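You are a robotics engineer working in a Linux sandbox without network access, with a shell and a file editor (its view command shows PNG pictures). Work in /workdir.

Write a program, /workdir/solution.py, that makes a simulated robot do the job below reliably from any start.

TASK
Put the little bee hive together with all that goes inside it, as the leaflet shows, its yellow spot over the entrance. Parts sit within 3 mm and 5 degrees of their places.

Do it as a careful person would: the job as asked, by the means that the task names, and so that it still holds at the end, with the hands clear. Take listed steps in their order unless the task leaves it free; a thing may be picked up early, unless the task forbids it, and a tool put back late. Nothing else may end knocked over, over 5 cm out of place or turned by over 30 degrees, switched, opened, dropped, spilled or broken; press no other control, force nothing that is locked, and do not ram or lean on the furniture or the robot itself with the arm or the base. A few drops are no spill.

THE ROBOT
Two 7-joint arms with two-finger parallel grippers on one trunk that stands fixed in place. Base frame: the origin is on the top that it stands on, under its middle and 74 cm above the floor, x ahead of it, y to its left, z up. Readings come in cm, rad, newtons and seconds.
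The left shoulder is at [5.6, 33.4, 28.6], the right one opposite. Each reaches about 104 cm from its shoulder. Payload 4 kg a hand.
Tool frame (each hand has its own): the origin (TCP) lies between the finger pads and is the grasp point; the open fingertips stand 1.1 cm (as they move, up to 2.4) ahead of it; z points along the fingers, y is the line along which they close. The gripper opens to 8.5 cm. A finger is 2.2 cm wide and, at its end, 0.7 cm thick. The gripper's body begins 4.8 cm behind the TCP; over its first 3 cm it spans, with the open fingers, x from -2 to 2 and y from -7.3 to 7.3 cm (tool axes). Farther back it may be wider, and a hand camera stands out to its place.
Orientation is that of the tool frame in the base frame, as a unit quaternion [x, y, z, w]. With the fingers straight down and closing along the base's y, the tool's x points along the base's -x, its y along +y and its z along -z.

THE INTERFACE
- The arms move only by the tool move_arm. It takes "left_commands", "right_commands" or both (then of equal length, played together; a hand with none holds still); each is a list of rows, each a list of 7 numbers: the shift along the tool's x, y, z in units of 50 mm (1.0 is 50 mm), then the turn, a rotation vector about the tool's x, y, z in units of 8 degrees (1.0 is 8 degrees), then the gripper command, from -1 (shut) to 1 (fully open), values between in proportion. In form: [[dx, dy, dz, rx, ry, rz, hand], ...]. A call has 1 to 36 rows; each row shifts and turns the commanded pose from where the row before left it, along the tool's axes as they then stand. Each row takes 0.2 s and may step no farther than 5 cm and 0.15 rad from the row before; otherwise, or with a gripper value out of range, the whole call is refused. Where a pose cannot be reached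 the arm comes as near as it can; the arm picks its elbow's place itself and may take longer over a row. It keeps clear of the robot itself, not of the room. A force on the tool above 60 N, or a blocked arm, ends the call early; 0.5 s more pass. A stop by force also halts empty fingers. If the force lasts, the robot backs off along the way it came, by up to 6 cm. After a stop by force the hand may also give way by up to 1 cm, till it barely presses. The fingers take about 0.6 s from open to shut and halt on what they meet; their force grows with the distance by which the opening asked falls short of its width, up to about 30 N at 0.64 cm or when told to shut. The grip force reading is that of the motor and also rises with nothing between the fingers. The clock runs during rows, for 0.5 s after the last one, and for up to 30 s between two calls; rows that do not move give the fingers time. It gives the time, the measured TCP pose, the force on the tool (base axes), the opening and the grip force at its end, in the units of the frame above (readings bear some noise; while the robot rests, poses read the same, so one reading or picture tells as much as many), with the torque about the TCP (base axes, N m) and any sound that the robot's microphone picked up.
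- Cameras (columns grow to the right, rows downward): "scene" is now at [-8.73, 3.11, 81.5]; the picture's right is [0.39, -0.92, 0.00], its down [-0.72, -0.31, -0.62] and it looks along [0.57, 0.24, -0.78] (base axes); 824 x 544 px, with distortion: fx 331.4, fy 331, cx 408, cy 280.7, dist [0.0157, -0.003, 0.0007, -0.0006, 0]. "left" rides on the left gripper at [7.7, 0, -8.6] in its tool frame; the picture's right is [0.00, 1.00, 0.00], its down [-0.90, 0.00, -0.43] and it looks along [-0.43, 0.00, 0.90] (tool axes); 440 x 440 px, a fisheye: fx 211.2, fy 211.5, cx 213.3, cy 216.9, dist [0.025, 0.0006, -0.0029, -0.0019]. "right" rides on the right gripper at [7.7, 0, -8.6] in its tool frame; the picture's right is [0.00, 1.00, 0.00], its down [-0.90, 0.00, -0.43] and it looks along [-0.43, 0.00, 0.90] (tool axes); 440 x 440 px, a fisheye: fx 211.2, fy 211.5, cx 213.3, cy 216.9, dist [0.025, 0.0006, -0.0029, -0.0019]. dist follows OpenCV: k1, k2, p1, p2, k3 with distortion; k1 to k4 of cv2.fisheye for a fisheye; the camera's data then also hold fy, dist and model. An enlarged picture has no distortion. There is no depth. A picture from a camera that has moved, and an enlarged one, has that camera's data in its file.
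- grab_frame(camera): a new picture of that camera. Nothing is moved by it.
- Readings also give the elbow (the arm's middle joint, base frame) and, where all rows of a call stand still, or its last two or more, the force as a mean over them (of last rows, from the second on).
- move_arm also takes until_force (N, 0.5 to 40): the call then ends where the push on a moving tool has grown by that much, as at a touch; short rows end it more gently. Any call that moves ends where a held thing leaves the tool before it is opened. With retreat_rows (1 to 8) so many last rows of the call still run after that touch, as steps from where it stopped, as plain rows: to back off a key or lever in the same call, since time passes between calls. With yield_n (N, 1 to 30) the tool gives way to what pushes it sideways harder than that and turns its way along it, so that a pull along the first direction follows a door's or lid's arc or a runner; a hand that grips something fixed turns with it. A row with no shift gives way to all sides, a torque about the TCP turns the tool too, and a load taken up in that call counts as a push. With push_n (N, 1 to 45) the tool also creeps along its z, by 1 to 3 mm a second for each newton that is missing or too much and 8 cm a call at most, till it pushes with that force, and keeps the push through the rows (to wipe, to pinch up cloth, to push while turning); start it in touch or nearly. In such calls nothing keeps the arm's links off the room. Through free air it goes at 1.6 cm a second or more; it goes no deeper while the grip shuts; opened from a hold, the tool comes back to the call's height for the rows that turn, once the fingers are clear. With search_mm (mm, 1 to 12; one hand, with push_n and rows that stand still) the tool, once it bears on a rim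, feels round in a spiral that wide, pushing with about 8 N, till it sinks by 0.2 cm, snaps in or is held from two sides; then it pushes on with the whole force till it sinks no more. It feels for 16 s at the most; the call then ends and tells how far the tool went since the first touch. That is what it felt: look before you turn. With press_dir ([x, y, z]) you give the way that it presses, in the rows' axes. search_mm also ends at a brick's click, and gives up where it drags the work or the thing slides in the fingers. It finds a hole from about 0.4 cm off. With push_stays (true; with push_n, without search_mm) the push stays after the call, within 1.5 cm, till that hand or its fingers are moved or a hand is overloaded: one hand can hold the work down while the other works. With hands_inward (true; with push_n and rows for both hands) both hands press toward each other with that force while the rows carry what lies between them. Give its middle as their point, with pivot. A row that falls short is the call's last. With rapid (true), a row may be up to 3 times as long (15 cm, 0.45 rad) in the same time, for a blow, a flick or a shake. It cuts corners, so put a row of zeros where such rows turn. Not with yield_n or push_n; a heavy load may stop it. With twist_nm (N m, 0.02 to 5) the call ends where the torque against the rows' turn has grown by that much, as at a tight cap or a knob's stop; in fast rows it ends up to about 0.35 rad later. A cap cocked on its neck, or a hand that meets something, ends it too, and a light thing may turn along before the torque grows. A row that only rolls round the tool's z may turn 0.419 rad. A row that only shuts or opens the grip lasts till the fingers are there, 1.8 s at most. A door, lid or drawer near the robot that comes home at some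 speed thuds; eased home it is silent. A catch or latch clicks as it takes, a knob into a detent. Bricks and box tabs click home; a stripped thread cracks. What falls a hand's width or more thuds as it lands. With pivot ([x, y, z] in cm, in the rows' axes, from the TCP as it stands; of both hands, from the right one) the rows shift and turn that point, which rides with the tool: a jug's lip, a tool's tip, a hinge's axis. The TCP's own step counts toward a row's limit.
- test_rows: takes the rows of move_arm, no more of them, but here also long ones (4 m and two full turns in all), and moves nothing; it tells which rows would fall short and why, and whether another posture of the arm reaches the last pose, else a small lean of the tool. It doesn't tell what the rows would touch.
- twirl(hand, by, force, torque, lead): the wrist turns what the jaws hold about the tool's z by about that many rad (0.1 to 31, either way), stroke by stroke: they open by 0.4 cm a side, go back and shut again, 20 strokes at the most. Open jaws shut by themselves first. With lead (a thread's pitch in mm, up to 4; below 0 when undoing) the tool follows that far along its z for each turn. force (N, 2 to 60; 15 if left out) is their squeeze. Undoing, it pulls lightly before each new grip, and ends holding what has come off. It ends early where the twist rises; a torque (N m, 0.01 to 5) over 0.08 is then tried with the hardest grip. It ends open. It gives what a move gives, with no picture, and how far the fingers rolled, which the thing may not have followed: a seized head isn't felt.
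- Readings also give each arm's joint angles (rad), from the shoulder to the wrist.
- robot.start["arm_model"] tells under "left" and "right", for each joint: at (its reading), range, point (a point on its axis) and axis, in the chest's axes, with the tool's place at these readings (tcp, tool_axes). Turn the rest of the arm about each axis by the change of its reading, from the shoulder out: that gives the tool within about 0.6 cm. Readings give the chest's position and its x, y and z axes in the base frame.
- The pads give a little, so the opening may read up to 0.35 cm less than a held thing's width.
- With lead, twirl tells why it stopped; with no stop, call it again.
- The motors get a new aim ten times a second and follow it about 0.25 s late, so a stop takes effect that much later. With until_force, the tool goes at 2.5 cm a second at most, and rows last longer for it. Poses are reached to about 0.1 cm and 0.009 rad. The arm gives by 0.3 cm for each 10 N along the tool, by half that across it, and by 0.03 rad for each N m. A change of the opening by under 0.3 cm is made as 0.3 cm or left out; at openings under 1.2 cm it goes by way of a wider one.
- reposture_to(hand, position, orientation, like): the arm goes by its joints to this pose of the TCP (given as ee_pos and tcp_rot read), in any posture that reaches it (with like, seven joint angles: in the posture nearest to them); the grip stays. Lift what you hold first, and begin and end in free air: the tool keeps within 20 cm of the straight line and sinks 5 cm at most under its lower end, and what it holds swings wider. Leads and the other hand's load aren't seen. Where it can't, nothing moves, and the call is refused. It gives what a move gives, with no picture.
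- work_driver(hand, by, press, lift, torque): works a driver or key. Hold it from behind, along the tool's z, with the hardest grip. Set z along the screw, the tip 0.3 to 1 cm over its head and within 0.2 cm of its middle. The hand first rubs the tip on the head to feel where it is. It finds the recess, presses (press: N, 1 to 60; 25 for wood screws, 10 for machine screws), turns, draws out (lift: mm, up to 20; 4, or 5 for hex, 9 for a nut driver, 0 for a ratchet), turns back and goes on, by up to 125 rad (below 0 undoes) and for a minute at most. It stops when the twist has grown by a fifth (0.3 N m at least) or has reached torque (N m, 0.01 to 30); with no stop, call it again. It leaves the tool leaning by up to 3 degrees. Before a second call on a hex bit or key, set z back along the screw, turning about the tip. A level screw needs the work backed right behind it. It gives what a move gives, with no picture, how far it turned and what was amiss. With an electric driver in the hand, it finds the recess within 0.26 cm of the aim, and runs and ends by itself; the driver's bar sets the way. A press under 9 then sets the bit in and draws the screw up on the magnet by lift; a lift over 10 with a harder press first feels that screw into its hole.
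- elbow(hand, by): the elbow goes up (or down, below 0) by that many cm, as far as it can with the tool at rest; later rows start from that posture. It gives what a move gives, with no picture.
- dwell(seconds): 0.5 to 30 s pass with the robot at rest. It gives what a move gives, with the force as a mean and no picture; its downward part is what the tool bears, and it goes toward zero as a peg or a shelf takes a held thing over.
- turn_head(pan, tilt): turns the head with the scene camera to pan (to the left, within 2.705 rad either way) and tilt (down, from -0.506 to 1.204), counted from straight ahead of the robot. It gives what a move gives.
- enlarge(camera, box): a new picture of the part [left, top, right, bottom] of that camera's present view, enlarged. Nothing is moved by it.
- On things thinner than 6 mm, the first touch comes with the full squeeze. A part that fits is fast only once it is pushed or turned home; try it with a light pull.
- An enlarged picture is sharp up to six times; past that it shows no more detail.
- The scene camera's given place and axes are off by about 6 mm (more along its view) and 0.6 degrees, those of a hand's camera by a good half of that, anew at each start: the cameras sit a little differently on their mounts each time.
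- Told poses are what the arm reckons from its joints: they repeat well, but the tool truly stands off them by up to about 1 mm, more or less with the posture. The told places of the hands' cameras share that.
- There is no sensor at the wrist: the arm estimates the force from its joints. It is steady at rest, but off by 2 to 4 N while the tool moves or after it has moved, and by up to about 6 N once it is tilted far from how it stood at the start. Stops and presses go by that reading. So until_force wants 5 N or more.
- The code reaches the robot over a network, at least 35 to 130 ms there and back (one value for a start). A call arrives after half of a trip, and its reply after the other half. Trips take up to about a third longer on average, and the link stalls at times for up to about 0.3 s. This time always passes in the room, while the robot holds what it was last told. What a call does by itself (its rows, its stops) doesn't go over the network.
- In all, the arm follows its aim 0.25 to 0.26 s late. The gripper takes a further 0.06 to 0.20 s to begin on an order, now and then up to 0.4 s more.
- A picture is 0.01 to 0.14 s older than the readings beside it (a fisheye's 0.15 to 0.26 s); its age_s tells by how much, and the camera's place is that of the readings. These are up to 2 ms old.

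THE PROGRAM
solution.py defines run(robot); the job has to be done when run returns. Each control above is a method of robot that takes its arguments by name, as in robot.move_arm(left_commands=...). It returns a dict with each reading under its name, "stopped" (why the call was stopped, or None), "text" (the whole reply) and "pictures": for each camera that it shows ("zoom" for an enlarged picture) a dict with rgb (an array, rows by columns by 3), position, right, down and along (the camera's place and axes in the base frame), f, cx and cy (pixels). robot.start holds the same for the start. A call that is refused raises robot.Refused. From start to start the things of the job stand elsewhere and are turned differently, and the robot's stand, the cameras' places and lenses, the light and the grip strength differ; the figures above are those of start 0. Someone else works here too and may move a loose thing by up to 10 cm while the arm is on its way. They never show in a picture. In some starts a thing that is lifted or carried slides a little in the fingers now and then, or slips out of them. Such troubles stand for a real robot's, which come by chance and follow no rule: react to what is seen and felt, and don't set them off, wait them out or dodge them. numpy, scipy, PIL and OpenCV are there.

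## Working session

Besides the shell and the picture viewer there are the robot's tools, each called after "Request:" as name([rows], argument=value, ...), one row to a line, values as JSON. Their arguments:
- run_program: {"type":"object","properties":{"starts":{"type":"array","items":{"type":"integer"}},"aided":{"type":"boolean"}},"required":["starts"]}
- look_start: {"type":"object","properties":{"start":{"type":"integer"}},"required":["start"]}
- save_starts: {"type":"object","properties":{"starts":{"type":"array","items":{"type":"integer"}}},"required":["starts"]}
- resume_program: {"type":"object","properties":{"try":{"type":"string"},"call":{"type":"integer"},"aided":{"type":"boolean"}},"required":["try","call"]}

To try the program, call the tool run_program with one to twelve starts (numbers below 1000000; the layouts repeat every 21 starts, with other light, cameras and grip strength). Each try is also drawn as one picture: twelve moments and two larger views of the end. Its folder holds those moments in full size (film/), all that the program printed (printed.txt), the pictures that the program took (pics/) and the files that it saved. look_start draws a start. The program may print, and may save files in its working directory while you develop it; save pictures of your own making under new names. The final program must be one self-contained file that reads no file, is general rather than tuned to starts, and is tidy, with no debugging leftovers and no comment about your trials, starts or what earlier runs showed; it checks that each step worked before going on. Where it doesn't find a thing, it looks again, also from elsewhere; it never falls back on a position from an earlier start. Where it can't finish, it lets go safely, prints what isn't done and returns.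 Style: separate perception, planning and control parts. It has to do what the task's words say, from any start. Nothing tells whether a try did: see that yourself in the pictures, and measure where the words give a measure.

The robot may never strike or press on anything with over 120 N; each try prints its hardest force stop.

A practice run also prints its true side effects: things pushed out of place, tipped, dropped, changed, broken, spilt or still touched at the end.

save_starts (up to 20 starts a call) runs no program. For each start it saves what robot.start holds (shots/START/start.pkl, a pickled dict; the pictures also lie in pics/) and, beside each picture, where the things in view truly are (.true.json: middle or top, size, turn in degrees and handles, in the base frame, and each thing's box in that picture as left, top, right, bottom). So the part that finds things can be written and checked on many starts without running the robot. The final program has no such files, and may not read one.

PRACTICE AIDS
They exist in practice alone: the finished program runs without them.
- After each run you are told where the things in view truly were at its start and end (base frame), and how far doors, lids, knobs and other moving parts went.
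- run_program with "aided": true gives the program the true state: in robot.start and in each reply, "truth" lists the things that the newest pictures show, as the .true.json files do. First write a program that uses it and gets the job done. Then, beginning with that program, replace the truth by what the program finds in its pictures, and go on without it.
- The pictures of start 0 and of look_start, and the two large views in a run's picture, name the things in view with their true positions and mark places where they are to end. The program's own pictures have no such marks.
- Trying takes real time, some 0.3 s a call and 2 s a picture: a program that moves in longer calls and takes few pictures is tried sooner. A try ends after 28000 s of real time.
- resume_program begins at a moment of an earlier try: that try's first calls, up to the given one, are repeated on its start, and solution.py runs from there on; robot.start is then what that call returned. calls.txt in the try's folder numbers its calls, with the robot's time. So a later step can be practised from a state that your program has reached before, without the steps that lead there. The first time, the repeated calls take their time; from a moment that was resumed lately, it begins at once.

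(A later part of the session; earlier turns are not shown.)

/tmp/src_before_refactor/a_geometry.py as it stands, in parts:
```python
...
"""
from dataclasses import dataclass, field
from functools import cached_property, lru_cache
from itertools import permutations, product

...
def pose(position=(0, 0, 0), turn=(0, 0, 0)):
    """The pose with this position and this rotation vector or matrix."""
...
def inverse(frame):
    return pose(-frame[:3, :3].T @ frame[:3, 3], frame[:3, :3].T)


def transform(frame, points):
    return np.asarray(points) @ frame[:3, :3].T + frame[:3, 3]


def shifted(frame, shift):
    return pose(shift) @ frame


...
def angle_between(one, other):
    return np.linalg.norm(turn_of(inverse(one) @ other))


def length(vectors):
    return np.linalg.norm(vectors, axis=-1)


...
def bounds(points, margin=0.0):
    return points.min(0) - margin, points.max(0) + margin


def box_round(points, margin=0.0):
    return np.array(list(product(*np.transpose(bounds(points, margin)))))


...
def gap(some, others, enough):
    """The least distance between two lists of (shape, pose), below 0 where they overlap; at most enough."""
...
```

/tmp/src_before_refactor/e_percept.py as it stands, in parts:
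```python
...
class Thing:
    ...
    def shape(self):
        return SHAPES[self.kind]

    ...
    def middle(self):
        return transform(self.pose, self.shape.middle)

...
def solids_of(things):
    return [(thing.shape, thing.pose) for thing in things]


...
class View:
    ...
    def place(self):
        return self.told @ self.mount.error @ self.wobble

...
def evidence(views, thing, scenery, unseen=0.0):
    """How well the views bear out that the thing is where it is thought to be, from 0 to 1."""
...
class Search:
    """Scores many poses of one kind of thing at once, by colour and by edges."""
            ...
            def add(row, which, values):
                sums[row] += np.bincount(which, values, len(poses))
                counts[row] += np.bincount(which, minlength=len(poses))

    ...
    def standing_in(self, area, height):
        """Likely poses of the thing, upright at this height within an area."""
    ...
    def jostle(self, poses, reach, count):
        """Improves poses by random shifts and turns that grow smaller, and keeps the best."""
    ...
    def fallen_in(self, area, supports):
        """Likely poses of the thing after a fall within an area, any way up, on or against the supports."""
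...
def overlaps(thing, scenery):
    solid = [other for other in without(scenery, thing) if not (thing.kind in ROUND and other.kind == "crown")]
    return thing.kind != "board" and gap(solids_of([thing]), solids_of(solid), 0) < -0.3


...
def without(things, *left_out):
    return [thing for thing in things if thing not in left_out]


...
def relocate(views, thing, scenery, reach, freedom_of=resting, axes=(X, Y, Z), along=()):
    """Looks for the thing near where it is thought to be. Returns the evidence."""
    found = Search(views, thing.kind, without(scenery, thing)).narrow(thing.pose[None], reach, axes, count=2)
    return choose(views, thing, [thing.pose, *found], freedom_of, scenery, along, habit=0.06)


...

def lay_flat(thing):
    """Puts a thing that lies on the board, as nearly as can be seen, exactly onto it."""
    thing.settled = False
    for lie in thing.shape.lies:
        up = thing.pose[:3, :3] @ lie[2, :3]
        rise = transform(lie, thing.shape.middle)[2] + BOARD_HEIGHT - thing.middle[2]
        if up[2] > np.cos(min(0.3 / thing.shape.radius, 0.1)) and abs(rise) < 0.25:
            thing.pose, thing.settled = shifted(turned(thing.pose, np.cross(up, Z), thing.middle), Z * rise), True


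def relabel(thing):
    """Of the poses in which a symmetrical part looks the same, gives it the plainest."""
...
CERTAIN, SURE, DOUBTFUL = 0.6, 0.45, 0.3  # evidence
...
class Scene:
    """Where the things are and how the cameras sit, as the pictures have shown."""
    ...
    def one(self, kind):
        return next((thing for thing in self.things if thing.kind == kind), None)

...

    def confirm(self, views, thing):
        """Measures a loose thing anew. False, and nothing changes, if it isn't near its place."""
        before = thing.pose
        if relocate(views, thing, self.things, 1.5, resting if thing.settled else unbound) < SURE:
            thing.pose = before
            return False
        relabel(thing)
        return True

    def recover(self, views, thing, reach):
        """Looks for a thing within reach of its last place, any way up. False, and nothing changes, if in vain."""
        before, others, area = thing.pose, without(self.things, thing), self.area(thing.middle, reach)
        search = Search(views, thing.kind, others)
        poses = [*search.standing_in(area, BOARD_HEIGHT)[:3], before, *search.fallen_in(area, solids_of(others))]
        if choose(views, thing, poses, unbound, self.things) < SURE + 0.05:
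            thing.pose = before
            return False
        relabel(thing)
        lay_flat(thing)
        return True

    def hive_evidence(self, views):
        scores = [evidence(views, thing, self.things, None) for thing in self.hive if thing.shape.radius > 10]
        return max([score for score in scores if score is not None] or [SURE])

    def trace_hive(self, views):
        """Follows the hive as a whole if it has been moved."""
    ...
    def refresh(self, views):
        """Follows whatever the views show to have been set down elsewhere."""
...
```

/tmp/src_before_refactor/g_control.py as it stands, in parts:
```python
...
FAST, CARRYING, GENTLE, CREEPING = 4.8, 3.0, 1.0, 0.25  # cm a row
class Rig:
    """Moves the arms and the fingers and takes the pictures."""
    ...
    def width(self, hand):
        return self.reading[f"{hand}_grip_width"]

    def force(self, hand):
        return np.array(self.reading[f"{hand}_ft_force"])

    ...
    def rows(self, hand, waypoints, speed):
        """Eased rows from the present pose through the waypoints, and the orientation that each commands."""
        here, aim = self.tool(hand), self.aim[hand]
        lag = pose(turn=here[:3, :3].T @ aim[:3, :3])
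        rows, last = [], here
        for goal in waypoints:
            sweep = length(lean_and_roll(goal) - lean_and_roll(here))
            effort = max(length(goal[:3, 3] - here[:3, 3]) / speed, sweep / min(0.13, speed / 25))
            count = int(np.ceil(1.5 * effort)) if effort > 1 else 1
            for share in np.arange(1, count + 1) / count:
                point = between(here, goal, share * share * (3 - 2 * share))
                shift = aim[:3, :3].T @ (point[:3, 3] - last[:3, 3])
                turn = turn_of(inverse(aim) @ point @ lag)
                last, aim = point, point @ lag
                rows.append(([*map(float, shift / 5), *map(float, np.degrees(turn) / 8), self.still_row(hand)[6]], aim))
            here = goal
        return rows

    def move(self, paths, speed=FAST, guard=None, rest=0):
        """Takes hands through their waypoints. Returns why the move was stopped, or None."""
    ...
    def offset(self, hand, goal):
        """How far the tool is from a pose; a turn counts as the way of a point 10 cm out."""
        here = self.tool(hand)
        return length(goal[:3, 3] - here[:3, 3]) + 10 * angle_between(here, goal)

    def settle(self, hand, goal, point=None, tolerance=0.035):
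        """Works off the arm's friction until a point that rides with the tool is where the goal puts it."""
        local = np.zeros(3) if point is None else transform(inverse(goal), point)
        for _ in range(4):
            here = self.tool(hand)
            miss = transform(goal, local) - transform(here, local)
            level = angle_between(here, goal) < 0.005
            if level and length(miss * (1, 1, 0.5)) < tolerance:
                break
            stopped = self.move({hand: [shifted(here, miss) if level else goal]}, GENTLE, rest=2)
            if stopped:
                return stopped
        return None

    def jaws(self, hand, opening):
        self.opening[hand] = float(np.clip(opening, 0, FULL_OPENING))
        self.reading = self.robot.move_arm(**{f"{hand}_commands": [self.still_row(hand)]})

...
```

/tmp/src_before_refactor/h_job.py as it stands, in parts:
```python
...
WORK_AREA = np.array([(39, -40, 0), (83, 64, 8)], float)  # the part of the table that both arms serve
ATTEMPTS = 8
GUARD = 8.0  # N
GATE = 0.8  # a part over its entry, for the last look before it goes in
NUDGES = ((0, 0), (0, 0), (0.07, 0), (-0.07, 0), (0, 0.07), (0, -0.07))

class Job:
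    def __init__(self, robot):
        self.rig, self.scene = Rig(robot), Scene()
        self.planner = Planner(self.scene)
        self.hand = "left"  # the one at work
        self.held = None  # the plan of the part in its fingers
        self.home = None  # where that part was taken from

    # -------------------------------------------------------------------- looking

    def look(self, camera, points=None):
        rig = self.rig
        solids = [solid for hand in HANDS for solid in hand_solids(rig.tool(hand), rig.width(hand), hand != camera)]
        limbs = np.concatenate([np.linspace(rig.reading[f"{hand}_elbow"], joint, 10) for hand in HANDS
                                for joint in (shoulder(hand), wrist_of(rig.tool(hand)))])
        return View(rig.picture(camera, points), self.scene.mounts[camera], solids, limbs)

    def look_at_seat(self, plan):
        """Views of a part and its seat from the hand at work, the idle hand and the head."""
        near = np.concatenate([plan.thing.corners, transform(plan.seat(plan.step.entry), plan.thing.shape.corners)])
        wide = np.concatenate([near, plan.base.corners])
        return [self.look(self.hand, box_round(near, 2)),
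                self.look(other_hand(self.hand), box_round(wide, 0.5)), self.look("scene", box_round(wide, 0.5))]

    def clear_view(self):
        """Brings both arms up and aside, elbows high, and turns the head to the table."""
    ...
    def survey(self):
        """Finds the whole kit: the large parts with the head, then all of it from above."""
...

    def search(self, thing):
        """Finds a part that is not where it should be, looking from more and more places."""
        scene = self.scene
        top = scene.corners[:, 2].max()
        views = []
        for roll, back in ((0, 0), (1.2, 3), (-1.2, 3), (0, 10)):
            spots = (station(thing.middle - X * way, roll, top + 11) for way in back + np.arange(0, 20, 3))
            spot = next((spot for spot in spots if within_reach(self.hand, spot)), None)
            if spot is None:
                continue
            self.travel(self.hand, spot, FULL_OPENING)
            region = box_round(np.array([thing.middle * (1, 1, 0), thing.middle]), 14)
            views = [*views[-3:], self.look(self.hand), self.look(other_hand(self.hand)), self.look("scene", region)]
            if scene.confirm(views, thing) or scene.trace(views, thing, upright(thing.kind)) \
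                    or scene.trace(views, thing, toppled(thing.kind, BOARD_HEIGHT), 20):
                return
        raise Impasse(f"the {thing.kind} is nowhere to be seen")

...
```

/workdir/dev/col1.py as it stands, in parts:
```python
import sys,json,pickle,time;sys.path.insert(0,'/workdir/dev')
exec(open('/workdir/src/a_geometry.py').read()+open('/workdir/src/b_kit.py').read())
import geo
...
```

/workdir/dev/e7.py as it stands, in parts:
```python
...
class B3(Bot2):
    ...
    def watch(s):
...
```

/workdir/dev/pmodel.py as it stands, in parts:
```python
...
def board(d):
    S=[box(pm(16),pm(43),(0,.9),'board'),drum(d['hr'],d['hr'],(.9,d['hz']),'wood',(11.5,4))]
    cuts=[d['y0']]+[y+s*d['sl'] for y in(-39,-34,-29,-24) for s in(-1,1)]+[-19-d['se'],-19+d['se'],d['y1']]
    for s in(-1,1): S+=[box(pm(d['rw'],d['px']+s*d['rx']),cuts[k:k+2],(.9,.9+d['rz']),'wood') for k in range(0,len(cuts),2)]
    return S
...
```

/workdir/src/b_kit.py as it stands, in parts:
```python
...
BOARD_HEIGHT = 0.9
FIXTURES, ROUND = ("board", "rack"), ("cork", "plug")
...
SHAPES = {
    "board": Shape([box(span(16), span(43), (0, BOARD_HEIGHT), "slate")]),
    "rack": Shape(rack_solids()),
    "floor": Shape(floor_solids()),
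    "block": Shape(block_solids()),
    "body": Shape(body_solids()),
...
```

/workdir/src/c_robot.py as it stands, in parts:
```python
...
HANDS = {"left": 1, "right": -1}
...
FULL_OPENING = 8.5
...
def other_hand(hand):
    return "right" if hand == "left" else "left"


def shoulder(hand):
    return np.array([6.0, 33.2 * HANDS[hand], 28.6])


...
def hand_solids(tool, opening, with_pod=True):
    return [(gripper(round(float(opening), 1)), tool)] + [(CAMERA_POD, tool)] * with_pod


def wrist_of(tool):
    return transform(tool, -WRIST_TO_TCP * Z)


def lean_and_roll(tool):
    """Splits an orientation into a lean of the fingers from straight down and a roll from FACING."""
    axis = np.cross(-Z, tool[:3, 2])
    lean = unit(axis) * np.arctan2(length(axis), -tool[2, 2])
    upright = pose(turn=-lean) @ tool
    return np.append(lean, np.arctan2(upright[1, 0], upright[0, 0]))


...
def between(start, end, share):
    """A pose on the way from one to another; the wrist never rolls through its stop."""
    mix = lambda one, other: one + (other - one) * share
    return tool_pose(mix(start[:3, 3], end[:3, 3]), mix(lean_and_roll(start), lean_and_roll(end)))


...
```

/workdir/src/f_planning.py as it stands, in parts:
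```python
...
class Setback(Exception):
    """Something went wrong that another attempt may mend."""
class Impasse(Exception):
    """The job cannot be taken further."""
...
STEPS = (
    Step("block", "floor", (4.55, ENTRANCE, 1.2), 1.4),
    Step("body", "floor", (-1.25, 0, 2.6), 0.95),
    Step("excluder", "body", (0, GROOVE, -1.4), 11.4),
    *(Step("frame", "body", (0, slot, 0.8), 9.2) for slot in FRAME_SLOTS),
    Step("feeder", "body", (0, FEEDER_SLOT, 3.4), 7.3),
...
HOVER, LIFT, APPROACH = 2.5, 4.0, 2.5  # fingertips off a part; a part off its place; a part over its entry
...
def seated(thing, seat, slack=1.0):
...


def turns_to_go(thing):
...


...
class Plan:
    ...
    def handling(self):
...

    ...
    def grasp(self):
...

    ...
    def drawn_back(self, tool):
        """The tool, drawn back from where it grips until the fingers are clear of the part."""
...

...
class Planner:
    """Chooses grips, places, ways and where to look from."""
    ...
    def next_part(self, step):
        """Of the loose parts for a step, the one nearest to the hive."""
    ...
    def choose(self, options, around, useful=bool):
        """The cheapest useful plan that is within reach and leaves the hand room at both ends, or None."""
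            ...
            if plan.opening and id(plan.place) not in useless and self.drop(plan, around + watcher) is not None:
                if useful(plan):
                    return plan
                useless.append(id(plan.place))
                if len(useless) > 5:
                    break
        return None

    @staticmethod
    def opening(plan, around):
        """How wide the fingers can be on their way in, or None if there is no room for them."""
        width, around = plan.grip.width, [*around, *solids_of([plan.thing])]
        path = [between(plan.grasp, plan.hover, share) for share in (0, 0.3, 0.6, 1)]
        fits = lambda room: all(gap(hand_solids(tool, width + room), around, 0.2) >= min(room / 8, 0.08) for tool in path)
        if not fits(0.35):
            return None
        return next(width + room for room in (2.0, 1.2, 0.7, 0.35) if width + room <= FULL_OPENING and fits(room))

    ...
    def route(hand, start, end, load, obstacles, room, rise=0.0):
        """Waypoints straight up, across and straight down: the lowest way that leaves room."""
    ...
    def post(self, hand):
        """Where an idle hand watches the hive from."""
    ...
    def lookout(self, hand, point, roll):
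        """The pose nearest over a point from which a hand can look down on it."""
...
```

```bash
cd /workdir && python3 - <<'EOF'
s=open('src/f_planning.py').read()
old=s[s.index("        fits = lambda room: all(gap(hand_solids(tool, width + room)"):s.index("    @staticmethod\n    def drop")]
new='''        fits = lambda room: all(gap(hand_solids(tool, width + room), around, 0.1) > 0.04 for tool in path)
        if not fits(0.35):
            return None
        return width + next((room for room in (2.0, 1.4, 0.9, 0.6)
                             if width + room <= FULL_OPENING and fits(room) and fits(1.3 * room)), 0.35)

'''
s=s.replace(old,new)
open('src/f_planning.py','w').write(s)

s=open('src/a_geometry.py').read()
s=s.replace("from dataclasses import dataclass, field\n","from dataclasses import dataclass, field, replace\n").replace("from itertools import permutations, product","from itertools import cycle, permutations, product")
open('src/a_geometry.py','w').write(s)

s=open('src/e_percept.py').read()
old=s[s.index("    def confirm(self, views, thing):"):s.index("    def hive_evidence")]
new='''    def confirm(self, views, thing):
        """Measures a loose thing anew. False, and nothing changes, if it isn't near its place."""
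        before = thing.pose
        if relocate(views, thing, self.things, 1.5, resting if thing.settled else unbound) < SURE:
            thing.pose = before
            return False
        relabel(thing)
        return True

    def recover(self, views, thing, area, guesses):
        """Looks in an area for a thing, any way up, and for what it has upset. False if it isn't found."""
        upset = [other for other in without(self.loose, thing) if evidence(views, other, self.things, unseen=1.0) < DOUBTFUL]
        if not find_fallen(views, thing, without(self.things, *upset), area, guesses):
            return False
        while upset:
            other = upset.pop()
            find_fallen(views, other, without(self.things, *upset), self.area(other.middle, 13), [other.pose])
        return True

'''
s=s.replace(old,new)
s=s.replace('''def lay_flat(thing):''','''def find_fallen(views, thing, scenery, area, guesses):
    """Looks for the thing any way up, in an area and near some poses. False, and nothing changes, if in vain."""
    before, others = thing.pose, without(scenery, thing)
    search = Search(views, thing.kind, others)
    poses = [*guesses, *search.jostle(np.array(guesses), 1.5, 2), *search.standing_in(area, BOARD_HEIGHT)[:3],
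             *search.fallen_in(area, solids_of(others))]
    if choose(views, thing, poses, unbound, scenery) < SURE + 0.05:
        thing.pose = before
        return False
    relabel(thing)
    lay_flat(thing)
    return True


def lay_flat(thing):''')
s=s.replace("and abs(rise) < 0.25:","and abs(rise) < 0.15:")
open('src/e_percept.py','w').write(s)

s=open('src/g_control.py').read()
s=s.replace("sweep / min(0.13, speed / 25))","sweep / min(0.115, speed / 25))")
old=s[s.index("    def settle(self"):s.index("    def jaws(self")]
new='''    def settle(self, hand, goal, point):
        """Works off the arm's friction until a point that rides with the tool is over where the goal puts it."""
        local = transform(inverse(goal), point)
        for _ in range(3):
            here = self.tool(hand)
            miss = point - transform(here, local)
            level = angle_between(here, goal) < 0.01
            if level and length(miss[:2]) < 0.05:
                break
            stopped = self.move({hand: [shifted(here, miss) if level else goal]}, GENTLE, rest=1)
            if stopped:
                return stopped
        return None

'''
s=s.replace(old,new)
open('src/g_control.py','w').write(s)

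s=open('src/h_job.py').read()
head=s[:s.index("class Job:")]
look=s[s.index("    # -------------------------------------------------------------------- looking"):s.index("    def search(self, thing):")]
head=head.replace("ATTEMPTS = 8","ATTEMPTS = 14")
look=look.replace('''        wide = np.concatenate([near, plan.base.corners])
        return [self.look(self.hand, box_round(near, 2)),
                self.look(other_hand(self.hand), box_round(wide, 0.5)), self.look("scene", box_round(wide, 0.5))]
''','''        wide = box_round(np.concatenate([near, plan.base.corners]), 0.5) if plan.final else box_round(near, 4)
        return [self.look(self.hand, box_round(near, 2)), self.look(other_hand(self.hand), wide), self.look("scene", wide)]
''')
body='''class Job:
    def __init__(self, robot):
        self.rig, self.scene = Rig(robot), Scene()
        self.planner = Planner(self.scene)
        self.hand = "left"  # the one at work
        self.held = None  # the plan of the part in its fingers
        self.home = None  # the tool's pose where it took that part
        self.least_width = 0.0  # of the fingers while the part is between them
        self.rolls = cycle((0, 1.3, -1.3, 0.6, 1.9, -0.6))  # of the hand for one look after another
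        self.doubts = []

'''+look+'''    def search(self, thing, seat):
        """Finds a part that is not where it should be: round its last place first, then all over the board."""
        scene, last = self.scene, thing.middle
        thing.settled = False
        patches = transform(scene.one("board").pose, np.outer((-33, -11, 11, 33), Y))
        views = []
        for point, reach in ((last, 13), (last, 17), *((patch, 21) for patch in patches[length(patches - last).argsort()])):
            aside = point[1] - scene.hive[0].middle[1]
            self.take_turn(self.hand if aside * HANDS[self.hand] > -12 else other_hand(self.hand))
            area = scene.area(point, reach)
            region = box_round(np.c_[area, (0, 12)])
            views = views[:2] if point is last else []
            for _ in range(2):
                self.travel(self.hand, self.planner.lookout(self.hand, point, next(self.rolls)), FULL_OPENING)
                views.append(self.look(self.hand, region))
            views += [self.look(other_hand(self.hand), region), self.look("scene", region)]
            if scene.hive_evidence(views) < SURE:
                scene.trace_hive(views)
            if scene.recover(views, thing, area, [thing.pose, seat()]):
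                return
        raise Impasse(f"the {thing.kind} is nowhere to be seen")

    # -------------------------------------------------------------------- moving

    def check(self, stopped):
        """Notes where the held part has got to, and whether it is still held."""
        if self.held:
            self.held.thing.pose = self.rig.tool(self.hand) @ inverse(self.held.grip.tool)
            if self.rig.width(self.hand) < self.least_width or "left the tool" in (stopped or ""):
                self.held = None
                raise Setback("the part slipped out")

    def go(self, waypoints, speed, hand=None, rest=2):
        stopped = self.rig.move({hand or self.hand: waypoints}, speed, rest=rest)
        self.check(stopped)
        if stopped:
            raise Setback(stopped)

    def feel_towards(self, goal, speed, guard=GUARD):
        """Moves until the hand or its load meets something. True if it got to the goal."""
        rig = self.rig
        before, last_stop = rig.force(self.hand), None
        for _ in range(3):
            stopped = rig.move({self.hand: [goal]}, speed, guard)
            self.check(stopped)
            if not stopped or length(rig.force(self.hand) - before) > 0.7 * guard \\
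                    or last_stop is not None and rig.offset(self.hand, last_stop) < 0.4:
                break
            last_stop = rig.tool(self.hand)
        return not stopped

    def rise(self, height, speed=GENTLE):
        self.go([shifted(self.rig.tool(self.hand), Z * height)], speed, rest=0)

    def way_to(self, hand, goal, load, room, rise=0.0):
        other = other_hand(hand)
        obstacles = self.planner.obstacles(self.held and self.held.thing) \\
            + hand_solids(self.rig.tool(other), self.rig.width(other))
        return self.planner.route(hand, self.rig.tool(hand), goal, load, obstacles, room, rise)

    def travel(self, hand, goal, opening):
        """Takes an empty hand to a pose, over everything in between."""
        rig = self.rig
        if rig.offset(hand, goal) > 1 or abs(rig.opening[hand] - opening) > 0.3:
            way = self.way_to(hand, goal, lambda tool: hand_solids(tool, opening), 4.0)
            rig.opening[hand] = opening
            self.go(way, FAST, hand, rest=3)

    def take_turn(self, hand):
        """Gives the work to one hand; the other goes to watch."""
        self.travel(other_hand(hand), self.planner.post(other_hand(hand)), FULL_OPENING)
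        self.hand = hand

    def carry(self, goal):
        """Lifts the held part free, with care where it is in the hive, and takes it to a pose."""
        part, hive = self.held.thing.corners, np.concatenate([thing.corners for thing in self.scene.hive])
        low, high = bounds(hive)
        inside = ((part.mean(0) > low) & (part.mean(0) < high))[:2].all()
        height = max(2.0, (high[2] + 0.5 - part[:, 2].min()) * inside)
        if not self.feel_towards(shifted(self.rig.tool(self.hand), Z * height), GENTLE, 2 * GUARD):
            raise Setback("the part is stuck")
        self.go(self.way_to(self.hand, goal, self.held.load, 2.4, max(LIFT - height, 0)), CARRYING)
        if self.rig.offset(self.hand, goal) > 2:
            raise Setback("the arm falls short")

    # -------------------------------------------------------------------- taking

    def pick(self, plan):
        """Takes a part. False if it turned out to lie elsewhere and needs a new plan."""
        rig, scene, thing, planned = self.rig, self.scene, plan.thing, plan.grasp
        self.take_turn(plan.hand)
        self.travel(self.hand, plan.hover, plan.opening)
        views = [self.look(self.hand, box_round(thing.corners, 3)), self.look("scene", box_round(scene.corners))]
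        if not thing.settled or turns_to_go(thing):
            views += [self.look(camera, box_round(thing.corners, 5)) for camera in (other_hand(self.hand), "scene")]
        scene.refresh(views)
        if not scene.confirm(views, thing):
            raise Setback("the part is not where it was")
        if length(plan.grasp[:3, 3] - planned[:3, 3]) > 1 or angle_between(plan.grasp, planned) > 0.15:
            return False
        self.go([plan.hover], GENTLE, rest=0)
        if rig.offset(self.hand, plan.hover) > 1:
            raise Setback("the arm falls short")
        self.feel_towards(plan.grasp, GENTLE / 2)
        views = [self.look(self.hand, box_round(thing.corners, 2)), self.look("scene", box_round(thing.corners, 4))]
        if not scene.confirm(views, thing) or rig.offset(self.hand, plan.grasp) > 0.9:
            raise Setback("the part is not between the fingers")
        self.squeeze(plan.grip.width, plan.handling.soft)
        self.held, self.home = plan, rig.tool(self.hand)
        return True

    def squeeze(self, width, soft):
        """Shuts the fingers on a part; on a soft one by small steps, and only until it is held."""
        rig = self.rig
        for opening in np.arange(width + 0.27, width - 0.7, -0.31) if soft else (0,):
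            rig.jaws(self.hand, opening)
            if rig.width(self.hand) < width and rig.reading[f"{self.hand}_grasp_force"] > 4.5:
                break
        if not max(width - 0.38, 0.12) < rig.width(self.hand) < width + 0.3:
            raise Setback("the fingers did not close on the part")
        self.least_width = 0.7 * opening + 0.3 * rig.width(self.hand)

    def let_go(self):
        plan, self.held = self.held, None
        plan.thing.settled = False
        self.rig.jaws(self.hand, max(plan.grip.width + plan.handling.release, 1.6))
        self.go([plan.drawn_back(self.rig.tool(self.hand))], 1.5 * GENTLE)

    def free_hand(self):
        """After a setback: leaves the hand at work empty, open and clear of things."""
        rig = self.rig
        if self.held:
            if rig.offset(self.hand, self.home) > 2.5:
                self.carry(shifted(self.home, Z * LIFT))
            self.feel_towards(self.home, GENTLE / 2)
            self.let_go()
        else:
            rig.jaws(self.hand, max(rig.opening[self.hand], rig.width(self.hand) + 0.6, 1.6))
            self.go([rig.tool(self.hand) @ pose(-2 * Z)], GENTLE, rest=0)
            self.rise(4, CARRYING)

    # -------------------------------------------------------------------- fitting

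    def measure(self, plan):
        """Sees how the part sits in the fingers and where the hive stands."""
        tool = self.rig.tool(self.hand)
        if not self.scene.measure(self.look_at_seat(plan), plan.thing, tool):
            self.check(None)
            raise Setback("the held part or the hive cannot be made out")
        plan.grip = replace(plan.grip, tool=inverse(plan.thing.pose) @ tool)

    def drop_of(self, plan):
        drop = self.planner.drop(plan, self.planner.obstacles(plan.thing))
        if drop is None:
            raise Setback("the part sits badly in the fingers")
        return drop

    def align(self, plan, height, level, nudge):
        """Brings the part's middle line, at a level above its foot, right over the seat. False if it can't."""
        goal = lambda: shifted(plan.tool(height()), (*nudge, 0))
        for _ in range(4):
            if not self.feel_towards(goal(), GENTLE / 2):
                return False
            self.measure(plan)
            tool, corners = goal(), plan.thing.shape.corners
            aimed = tool @ inverse(plan.grip.tool)
            if length((plan.thing.corners - transform(aimed, corners)) * (1, 1, 0.5)).max() < 0.3:
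                self.check(self.rig.settle(self.hand, tool, transform(aimed, Z * level)))
                return self.held is not None
        return False

    def touch_down(self, goal, press=0.0):
        """Sets the part down on its place, pushes it home if it needs that, and eases off."""
        before = self.rig.force(self.hand)
        self.feel_towards(shifted(goal, -Z * (0.1 + 0.04 * press)), CREEPING, max(press, GUARD))
        push = (self.rig.force(self.hand) - before)[2]
        if push > 5:
            self.rise(0.03 * (push - 2), CREEPING)

    def lower(self, plan, nudge):
        """Lets the part down from the gate. True if it may be let go where it then is."""
        goal, drop = lambda height: shifted(plan.tool(height), (*nudge, 0)), self.drop_of(plan)
        legs = [(plan.entry - 0.5, CREEPING), (drop + 0.8, GENTLE / 2)] if plan.entry > drop + 3 else []
        if all(self.feel_towards(goal(height), speed) for height, speed in legs):
            if drop == 0:
                self.touch_down(goal(0), plan.press)
            elif self.align(plan, lambda: self.drop_of(plan), plan.thing.shape.high[2], nudge):
                return True
        self.measure(plan)
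        return seated(plan.thing, plan.seat())

    def insert(self, plan):
        """Takes the held part to the hive, lets it into its seat and sees how it sits there."""
        self.carry(plan.tool(plan.entry + APPROACH))
        self.measure(plan)
        for nudge in NUDGES:
            if self.align(plan, lambda: plan.entry + GATE, 0, nudge) and self.lower(plan, nudge):
                break
            self.rise(max(plan.seat(plan.entry + GATE + 0.5)[2, 3] - plan.thing.pose[2, 3], 0.5))
        else:
            raise Setback("the part does not go in")
        self.let_go()
        plan.thing.pose = plan.seat()
        if not self.scene.measure(self.look_at_seat(plan), plan.thing):
            raise Setback("the part is not at its seat")

    def set_down(self, plan):
        """Turns the held part over and stands it on the board."""
        self.carry(plan.tool(APPROACH))
        self.measure(plan)
        drop = self.drop_of(plan)
        self.feel_towards(plan.tool(drop + 1), GENTLE / 2)
        self.touch_down(plan.tool(drop + 0.1 * (drop > 0)))
        self.let_go()
        plan.thing.pose, plan.thing.settled = plan.seat(), True
        relabel(plan.thing)

    def build_in(self, step):
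        """Brings the next part to its seat, whatever happens to it on the way."""
        thing, seat, lost = self.planner.next_part(step), lambda: self.planner.seat(step), False
        for _ in range(ATTEMPTS):
            try:
                if lost:
                    self.free_hand()
                    self.search(thing, seat)
                else:
                    plan = self.planner.plan(step, thing)
                    if self.pick(plan):
                        self.insert(plan) if plan.final else self.set_down(plan)
                lost = False
            except Setback:
                lost = True
            if not lost and seated(thing, seat()):
                break
        else:
            if self.held or not seated(thing, seat(), slack=2):
                raise Impasse(f"the {step.kind} could not be brought to its seat")
            self.doubts.append(step.kind)
        self.scene.take_in(thing, seat())

    def stand_back(self):
        """Leaves both hands empty and clear of the hive."""
        if self.held:
            self.feel_towards(shifted(self.rig.tool(self.hand), -Z * self.held.thing.corners[:, 2].min()), GENTLE)
            self.let_go()
        for hand in HANDS if self.scene.hive else ():
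            self.travel(hand, self.planner.post(hand), FULL_OPENING)


def run(robot):
    job, left = Job(robot), list(STEPS)
    try:
        job.clear_view()
        job.survey()
        while left:
            job.build_in(left[0])
            left.pop(0)
    except (Impasse, robot.Refused) as reason:
        print(f"Stopped: {reason}. Not in place: {', '.join(step.kind for step in left)}.")
    try:
        job.stand_back()
    except (Setback, robot.Refused) as reason:
        print(f"The hands could not go back to their posts: {reason}.")
    if job.doubts:
        print(f"Not quite in place: {', '.join(job.doubts)}.")
    elif not left:
        print("The hive is together.")
'''
open('src/h_job.py','w').write(head+body)

s=open('src/e_percept.py').read()
s=s.replace('''    def hive_evidence(self, views):''','''    def take_in(self, thing, seat):
        """Counts a part as one with the hive from now on, level and at the height of its seat."""
        local = inverse(seat) @ thing.pose
        thing.pose = seat @ pose(transform(local, thing.shape.middle) * (1, 1, 0), Z * np.arctan2(local[1, 0], local[0, 0]))
        self.hive.append(thing)

    def hive_evidence(self, views):''')
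open('src/e_percept.py','w').write(s)
EOF
cat > dev/plan1.py <<'EOF'
import sys,time,glob
exec(''.join(open(f).read() for f in sorted(glob.glob('/workdir/src/*.py'))))
np.set_printoptions(precision=2,suppress=True,linewidth=170)
OFF=[('board',0,0,0),('rack',0,0,0),('body',-8.5,-27,.9),('floor',-4.75,0,.9),('roof',-8,29,.9),('crown',9,32,.9),('feeder',9,16,.9),('fondant',10,-12.5,.9),('excluder',8.5,-19,.9)]+[('frame',8.5,y,.9) for y in(-24,-29,-34,-39)]+[('block',11.5,-4.5,.9),('plug',11.5,4,1.1),('cork',11.5,9.2,.9)]
def mk(O):
    sc=Scene();sc.things=[Thing(k,pose(np.add(O,(x,y,z)))) for k,x,y,z in OFF];sc.hive=[sc.one('floor')];return sc,Planner(sc)
LR=lambda t:np.degrees(lean_and_roll(t))[[0,1,3]].round()
if __name__=='__main__':
  for O in((63,13,0),(58,13,0),(58,18,0)):
    sc,P=mk(O);hand='left'
    cur={h:P.post(h) for h in HANDS};print(O)
    for st in STEPS:
        t0=time.time();th=P.next_part(st);p=P.plan(st,th);t1=time.time()
        if p.hand!=hand: P.route(hand,cur[hand],P.post(hand),lambda t:hand_solids(t,8.5),P.obstacles(),4);cur[hand]=P.post(hand)
        hand=p.hand;oth=hand_solids(cur[other_hand(hand)],8.5)
        w1=P.route(hand,cur[hand],p.hover,lambda t:hand_solids(t,p.opening),P.obstacles()+oth,4)
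        w2=P.route(hand,shifted(p.grasp,2*Z),p.tool(st.entry+APPROACH),p.load,P.obstacles(th)+oth,2.4,2)
        print(' %-8s %-5s'%(st.kind,hand),p.final,'lean',LR(p.grasp),'->',LR(p.tool()),'at',p.grip.tool[:3,3].round(1),'open %.2f drop %.1f'%(p.opening,P.drop(p,P.obstacles(th))),'z',[round(w[2,3]) for w in w1],[round(w[2,3]) for w in w2],'wr %.0f'%max(length(wrist_of(w)-shoulder(hand)) for w in w1+w2),'t %.1f %.1f'%(t1-t0,time.time()-t1),end=' ')
        th.pose=p.seat();print('OVERLAP' if overlaps(th,sc.things) else '');sc.hive.append(th);cur[hand]=p.drawn_back(p.tool())
EOF
OMP_NUM_THREADS=1 python3 dev/plan1.py
```

```text
(63, 13, 0)
 block    left  True lean [-15.  -0. -90.] -> [-15.  -0. -90.] at [0.  0.6 2.9] open 3.20 drop 0.0 z [34, 10, 7] [9, 9, 9] wr 71 t 0.3 0.1 
 body     right True lean [  0.  -0. -90.] -> [  0.  -0. -90.] at [-5.8  0.   9.3] open 3.20 drop 0.0 z [34, 17, 16] [17, 17, 16] wr 68 t 0.1 0.1 
 excluder right True lean [  0. -23.   0.] -> [  0. -23.   0.] at [-0.6  0.  12.4] open 2.40 drop 0.0 z [21, 21, 18] [29, 29, 28] wr 69 t 0.1 0.1 
 frame    right True lean [  0. -15.   0.] -> [  0. -15.   0.] at [-0.5  0.  11.1] open 3.40 drop 1.6 z [22, 22, 16] [28, 28, 27] wr 70 t 0.1 0.1 
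 frame    right True lean [ 0. -8.  0.] -> [ 0. -8.  0.] at [-0.2  0.  11. ] open 3.40 drop 1.1 z [22, 22, 16] [28, 28, 27] wr 71 t 0.1 0.2 
 frame    right True lean [ 0. -8.  0.] -> [ 0. -8.  0.] at [-0.2  0.  11. ] open 3.40 drop 1.1 z [22, 22, 16] [28, 28, 27] wr 69 t 0.1 0.2 
 frame    right True lean [ 0. -8.  0.] -> [ 0. -8.  0.] at [-0.2  0.  11. ] open 3.40 drop 1.1 z [22, 22, 16] [28, 28, 27] wr 68 t 0.1 0.2 
 feeder   left  True lean [ 0. -0.  0.] -> [ 0. -0.  0.] at [0.  0.  8.2] open 6.20 drop 1.5 z [34, 15, 13] [25, 25, 25] wr 72 t 0.1 0.1 
 fondant  right True lean [  0. -23.   0.] -> [  0. -23.   0.] at [-0.7  0.   7.5] open 5.20 drop 2.4 z [34, 16, 13] [24, 24, 24] wr 69 t 0.2 0.2 
 crown    left  True lean [  0.  -0. -90.] -> [  0.  -0. -90.] at [-6.1  0.   4.5] open 2.60 drop 0.0 z [34, 13, 10] [21, 21, 21] wr 66 t 0.1 0.2 
 cork     left  True lean [ 0. -8.  0.] -> [ 0. -8.  0.] at [-0.3  0.   3.5] open 4.60 drop 0.0 z [25, 25, 8] [23, 23, 21] wr 70 t 0.2 0.2 
 plug     left  True lean [ 0. -8.  0.] -> [ 0. -8.  0.] at [-0.3  0.   5.3] open 4.20 drop 0.0 z [25, 25, 10] [25, 25, 23] wr 71 t 0.2 0.2 
 roof     left  True lean [  0.  -0. -90.] -> [  0.  -0. -90.] at [0.  0.  7.9] open 3.76 drop 0.0 z [25, 25, 13] [28, 28, 28] wr 63 t 0.1 0.2 
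(58, 13, 0)
 block    left  True lean [  0.  -0. -90.] -> [  0.  -0. -90.] at [0.  0.  2.7] open 3.20 drop 0.0 z [34, 10, 7] [9, 9, 9] wr 69 t 0.1 0.1 
 body     right True lean [  0.  -0. -90.] -> [  0.  -0. -90.] at [-5.8  0.   9.3] open 3.20 drop 0.0 z [34, 17, 16] [17, 17, 16] wr 64 t 0.1 0.1 
 excluder right True lean [  0. -15.   0.] -> [  0. -15.   0.] at [-0.4  0.  12.4] open 2.40 drop 0.0 z [21, 21, 18] [29, 29, 28] wr 69 t 0.0 0.1 
 frame    right True lean [ 0. -8.  0.] -> [ 0. -8.  0.] at [-0.2  0.  11. ] open 3.40 drop 1.6 z [22, 22, 16] [28, 28, 27] wr 70 t 0.1 0.1 
 frame    right True lean [ 0. -0.  0.] -> [ 0. -0.  0.] at [ 0.   0.  10.9] open 3.40 drop 1.2 z [22, 22, 16] [28, 28, 27] wr 71 t 0.1 0.2 
 frame    right True lean [ 0. -0.  0.] -> [ 0. -0.  0.] at [ 0.   0.  10.9] open 3.40 drop 1.2 z [22, 22, 16] [28, 28, 27] wr 69 t 0.1 0.2 
 frame    right True lean [ 0. -0.  0.] -> [ 0. -0.  0.] at [ 0.   0.  10.9] open 3.40 drop 1.2 z [22, 22, 16] [28, 28, 27] wr 68 t 0.1 0.2 
 feeder   left  True lean [ 0. -0.  0.] -> [ 0. -0.  0.] at [0.  0.  8.2] open 6.20 drop 1.5 z [34, 15, 13] [25, 25, 25] wr 67 t 0.1 0.1 
 fondant  right True lean [  0. -15.   0.] -> [  0. -15.   0.] at [-0.4  0.   7.5] open 5.20 drop 2.4 z [34, 16, 13] [24, 24, 24] wr 69 t 0.1 0.2 
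 crown    left  True lean [  0.  -0. -90.] -> [  0.  -0. -90.] at [-6.1  0.   4.5] open 2.60 drop 0.0 z [34, 13, 10] [21, 21, 21] wr 61 t 0.1 0.2 
 cork     left  True lean [ 0. -0.  0.] -> [ 0. -0.  0.] at [0.  0.  3.3] open 4.60 drop 0.0 z [24, 24, 8] [23, 23, 21] wr 70 t 0.2 0.2 
 plug     left  True lean [ 0. -0.  0.] -> [ 0. -0.  0.] at [0.  0.  5.1] open 4.20 drop 0.0 z [25, 25, 10] [25, 25, 23] wr 71 t 0.2 0.2 
 roof     left  True lean [  0.  -0. -90.] -> [  0.  -0. -90.] at [0.  0.  7.9] open 3.76 drop 0.0 z [24, 24, 13] [28, 28, 28] wr 59 t 0.0 0.2 
(58, 18, 0)
 block    left  True lean [  0.  -0. -90.] -> [  0.  -0. -90.] at [0.  0.  2.7] open 3.20 drop 0.0 z [34, 10, 7] [9, 9, 9] wr 68 t 0.1 0.1 
 body     right True lean [  0.  -0. -90.] -> [  0.  -0. -90.] at [-5.8  0.   9.3] open 3.20 drop 0.0 z [34, 17, 16] [17, 17, 16] wr 68 t 0.1 0.1 
 excluder right True lean [  0. -23.   0.] -> [  0. -23.   0.] at [-0.6  0.  12.4] open 2.40 drop 0.0 z [21, 21, 18] [29, 29, 28] wr 70 t 0.0 0.1 
 frame    right True lean [  0. -15.   0.] -> [  0. -15.   0.] at [-0.5  0.  11.1] open 3.40 drop 1.6 z [22, 22, 16] [28, 28, 27] wr 71 t 0.1 0.1 
 frame    right True lean [  0. -15.   0.] -> [  0. -15.   0.] at [-0.5  0.  11.1] open 3.40 drop 1.1 z [22, 22, 16] [28, 28, 27] wr 69 t 0.1 0.1 
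 frame    right True lean [ 0. -8.  0.] -> [ 0. -8.  0.] at [-0.2  0.  11. ] open 3.40 drop 1.1 z [22, 22, 16] [28, 28, 27] wr 70 t 0.1 0.2 
 frame    right True lean [ 0. -0.  0.] -> [ 0. -0.  0.] at [ 0.   0.  10.9] open 3.40 drop 1.2 z [22, 22, 16] [28, 28, 27] wr 71 t 0.1 0.2 
 feeder   left  True lean [ 0. -0.  0.] -> [ 0. -0.  0.] at [0.  0.  8.2] open 6.20 drop 1.5 z [34, 15, 13] [25, 25, 25] wr 67 t 0.1 0.1 
 fondant  left  True lean [ 0. -8.  0.] -> [ 0. -8.  0.] at [-0.2  0.   7.4] open 5.20 drop 2.4 z [22, 22, 13] [24, 24, 24] wr 69 t 0.1 0.2 
 crown    left  True lean [  0.  -0. -90.] -> [  0.  -0. -90.] at [-6.1  0.   4.5] open 2.60 drop 0.0 z [22, 22, 10] [21, 21, 21] wr 62 t 0.1 0.2 
 cork     left  True lean [ 0. -0.  0.] -> [ 0. -0.  0.] at [0.  0.  3.3] open 4.60 drop 0.0 z [24, 24, 8] [23, 23, 21] wr 69 t 0.2 0.2 
 plug     left  True lean [ 0. -0.  0.] -> [ 0. -0.  0.] at [0.  0.  5.1] open 4.20 drop 0.0 z [25, 25, 10] [25, 25, 23] wr 70 t 0.2 0.2 
 roof     left  True lean [  0.  -0. -90.] -> [  0.  -0. -90.] at [0.  0.  7.9] open 3.76 drop 0.0 z [24, 24, 13] [28, 28, 28] wr 57 t 0.0 0.2 
```

```bash
cd /workdir && cat > dev/plan2.py <<'EOF'
import sys;sys.path.insert(0,'/workdir/dev')
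from plan1 import *
rs=np.random.default_rng(int(sys.argv[1]));N=int(sys.argv[2]);kinds=sys.argv[3:]
def state(O,k):
    sc,P=mk(O)
    for st in STEPS[:k]:
        th=P.next_part(st);th.pose=P.seat(st);sc.hive.append(th)
    return sc,P
for k,st in enumerate(STEPS):
  if kinds and st.kind not in kinds or k in(4,5): continue
  for li,lie in enumerate(SHAPES[st.kind].lies):
    if li in(2,4) or st.kind in ROUND and li==3 or st.kind=='fondant' and li==5: continue
    out=[];T=time.time()
    for n in range(N):
        O=[(63,13,0),(58,13,0),(58,18,0)][n%3];sc,P=state(O,k);th=P.next_part(st);home=th.middle
        for _ in range(300):
            c=home+(P.seat(st)[:3,3]-home)*rs.uniform(0,1)+rs.normal(0,4,3);c[2]=BOARD_HEIGHT
            th.pose=pose(c,Z*rs.uniform(0,7))@pose(-transform(lie,th.shape.middle)*(1,1,0))@lie
            if (abs((th.middle-O)[:2])<(15,42)).all() and gap(solids_of([th]),solids_of(t for t in sc.things if t is not th and t.kind!='board'),1)>0.2: break
        else: out.append('?');continue
        relabel(th);seq='';p0=th.pose
        try:
            for _ in range(4):
                p=P.plan(st,th);oth=hand_solids(P.post(other_hand(p.hand)),8.5)
                w1=P.route(p.hand,P.post(p.hand),p.hover,lambda t:hand_solids(t,p.opening),P.obstacles()+oth,4)
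                w2=P.route(p.hand,shifted(p.grasp,2*Z),p.tool(p.entry+APPROACH),p.load,P.obstacles(th)+oth,2.4,2)
                le=lambda t:round(np.degrees(length(lean_and_roll(t)[:3])))
                seq+='%s%d>%d'%(p.hand[0],le(p.grasp),le(p.tool()))+('!' if p.final else ',')
                if p.final: break
                th.pose=p.seat();relabel(th)
        except Setback as e: seq+='FAIL(%s %s)'%(str(e)[3:7],(transform(p0,th.shape.middle)-O)[:2].round())
        out.append(seq)
    print(k,st.kind,'lie',li,'%.0fs'%(time.time()-T),' '.join(out),flush=True)
EOF
(OMP_NUM_THREADS=1 timeout 560 python3 dev/plan2.py 0 6 block body excluder frame feeder > /tmp/a.txt 2>&1 &  OMP_NUM_THREADS=1 timeout 560 python3 dev/plan2.py 0 6 fondant crown cork plug roof > /tmp/b.txt 2>&1; wait); cat /tmp/a.txt /tmp/b.txt
```

```text
0 block lie 0 3s l8>8! FAIL(hand [  2. -14.]) l0>0! l8>8! l0>0! l15>15!
0 block lie 1 21s FAIL(hand [ 7. -0.]) FAIL(hand [11. -4.]) FAIL(hand [ 7. -6.]) FAIL(hand [ 8. -8.]) FAIL(hand [12. -1.]) FAIL(hand [ 8. -8.])
0 block lie 3 7s l45>45! l45>45! l0>0,l45>45! l45>45! l45>45! l45>45!
0 block lie 5 26s FAIL(hand [12. -7.]) FAIL(hand [ 9. -4.]) FAIL(hand [12. -3.]) FAIL(hand [7. 0.]) FAIL(hand [ 9. -8.]) FAIL(hand [10. -4.])
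1 body lie 0 1s r0>0! r0>0! r0>0! r0>0! r0>0! r0>0!
1 body lie 1 1s FAIL(hand [-12. -23.]) l90>8! FAIL(hand [ -7. -19.]) FAIL(hand [ -7. -25.]) FAIL(hand [-14. -23.]) FAIL(hand [-11. -22.])
1 body lie 3 2s l90>32! FAIL(way  [-11. -25.]) FAIL(hand [ -4. -22.]) r67>23! FAIL(hand [ -6. -28.]) FAIL(hand [ -9. -27.])
1 body lie 5 0s FAIL(hand [-10. -22.]) FAIL(hand [-13. -29.]) FAIL(hand [-12. -34.]) FAIL(hand [ -8. -22.]) FAIL(hand [-13. -26.]) FAIL(hand [ -7. -29.])
2 excluder lie 0 1s r23>23! r15>15! r23>23! r23>23! r15>15! r23>23!
2 excluder lie 1 1s FAIL(hand [ -2. -14.]) FAIL(hand [ -5. -12.]) FAIL(hand [  3. -14.]) FAIL(hand [  3. -21.]) FAIL(hand [ -7. -11.]) FAIL(hand [ -2. -22.])
2 excluder lie 3 1s ? ? ? FAIL(hand [ -5. -21.]) ? ?
2 excluder lie 5 1s FAIL(hand [  1. -16.]) FAIL(hand [ -5. -16.]) FAIL(hand [ 11. -16.]) FAIL(hand [ -0. -15.]) FAIL(hand [ 7. -0.]) FAIL(hand [ -2. -17.])
3 frame lie 0 1s r15>15! r8>8! r15>15! r15>15! r8>8! r15>15!
3 frame lie 1 9s r6>90,r15>15! r6>90,r8>8! r39>45! r9>75,r15>15! r39>45! r6>6,r39>45!
3 frame lie 3 20s r0>0,r0>90,r15>15! r0>90,r8>8! FAIL(hand [ -1. -16.]) r0>90,r15>15! r0>90,r8>8! r0>90,r15>15!
3 frame lie 5 25s r45>51,r69>15! r45>51,r39>45,r8>8! l15>15,r30>66,r69>15! r45>51,r69>15! r45>51,r69>15! r15>81,r39>45,r15>15!
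6 frame lie 0 2s r0>0! r0>0! r0>0! r0>0! r0>0! r0>0!
6 frame lie 1 8s r9>75,r0>0! r39>45! r39>45! r9>75,r0>0! r76>8! r90>90!
6 frame lie 3 4s r0>90! r0>90! r0>90! r0>90! r0>90! r0>90!
6 frame lie 5 19s r15>15,r30>66,r52>32! r15>81,r52>32! r60>36,r84>0! r30>66,r52>32! r60>36,FAIL(way  [  8. -35.]) r45>51,r39>45,r0>0!
7 feeder lie 0 1s l0>0! l0>0! l0>0! l0>0! l0>0! l0>0!
7 feeder lie 1 9s FAIL(way  [ 9. 17.]) l60>23! l75>8! l60>60,FAIL(way  [ 1. 14.]) l75>8! l60>23!
7 feeder lie 3 29s FAIL(hand [ 6. 18.]) FAIL(way  [ 7. 17.]) FAIL(way  [ 9. 16.]) FAIL(way  [ 5. 16.]) FAIL(way  [ 5. 17.]) l15>75,r51>32!
7 feeder lie 5 38s l15>15,r15>82,r51>32! l0>0,FAIL(way  [ 9. 17.]) l15>15,r15>82,r51>32! l15>15,r15>82,r51>32! FAIL(way  [ 8. 13.]) FAIL(way  [ 9. 16.])
8 fondant lie 0 2s l15>15! r15>15! l0>0! r23>23! l0>0! l8>8!
8 fondant lie 1 12s l15>15,r15>75,r23>23! r58>32! FAIL(way  [ 8. -2.]) r15>15,r15>75,r23>23! r58>32! FAIL(way  [ 9. -9.])
8 fondant lie 3 37s FAIL(way  [10. -4.]) l15>75,r15>75,r15>15! FAIL(way  [10. -5.]) r15>15,r30>60,r15>75,r23>23! r30>60,r15>75,r15>15! r30>60,l67>23!
9 crown lie 0 2s l8>8! l0>0! l0>0! l0>0! l0>0! l0>0!
9 crown lie 1 8s l60>60,r90>0! l58>32! FAIL(way  [ 7. 31.]) FAIL(way  [10. 23.]) FAIL(hand [ 4. 23.]) l90>8!
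9 crown lie 3 4s l90>0! FAIL(way  [11. 34.]) l75>15! l75>15! FAIL(hand [ 3. 30.]) l58>32!
9 crown lie 5 10s FAIL(way  [14. 28.]) FAIL(way  [ 7. 27.]) FAIL(way  [11. 27.]) FAIL(way  [10. 32.]) FAIL(way  [12. 28.]) FAIL(way  [11. 31.])
10 cork lie 0 3s l0>0! l0>0! l0>0! l8>8! l0>0! l0>0!
10 cork lie 1 16s FAIL(way  [ 9. 16.]) FAIL(way  [ 6. -0.]) FAIL(hand [8. 4.]) FAIL(way  [ 3. 14.]) FAIL(way  [10. 15.]) FAIL(hand [14.  7.])
10 cork lie 5 23s FAIL(hand [8. 6.]) l0>0,l0>0,FAIL(way  [ 6. 12.]) FAIL(way  [ 6. 14.]) FAIL(hand [ 9. 10.]) l0>0,l0>0,FAIL(way  [ 8. 13.]) FAIL(hand [15.  9.])
11 plug lie 0 3s l0>0! l0>0! l0>0! l8>8! l0>0! l0>0!
11 plug lie 1 16s FAIL(way  [14.  0.]) l4>8,FAIL(way  [9. 7.]) FAIL(hand [10.  2.]) l4>8,l34>45! FAIL(way  [14. -1.]) l4>8,l4>75,l0>0!
11 plug lie 5 27s FAIL(hand [ 7. -5.]) FAIL(hand [11. -1.]) FAIL(hand [10.  1.]) FAIL(hand [9. 2.]) FAIL(hand [8. 1.]) FAIL(hand [10.  0.])
12 roof lie 0 1s l0>0! l0>0! l0>0! l0>0! l0>0! l0>0!
12 roof lie 1 4s FAIL(hand [-14.  25.]) FAIL(hand [-12.  30.]) FAIL(way  [-3. 22.]) FAIL(hand [-12.  30.]) FAIL(hand [-9. 25.]) FAIL(hand [-10.  23.])
12 roof lie 3 5s FAIL(hand [-8. 25.]) FAIL(hand [-10.  25.]) l75>15! FAIL(hand [-5. 21.]) FAIL(way  [-13.  28.]) l90>75,FAIL(way  [-6. 26.])
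12 roof lie 5 11s l30>60,l90>23! FAIL(hand [-3. 28.]) l30>60,FAIL(way  [-8. 22.]) FAIL(hand [-6. 26.]) l30>60,FAIL(way  [-10.  24.]) l30>60,FAIL(way  [-7. 25.])
```

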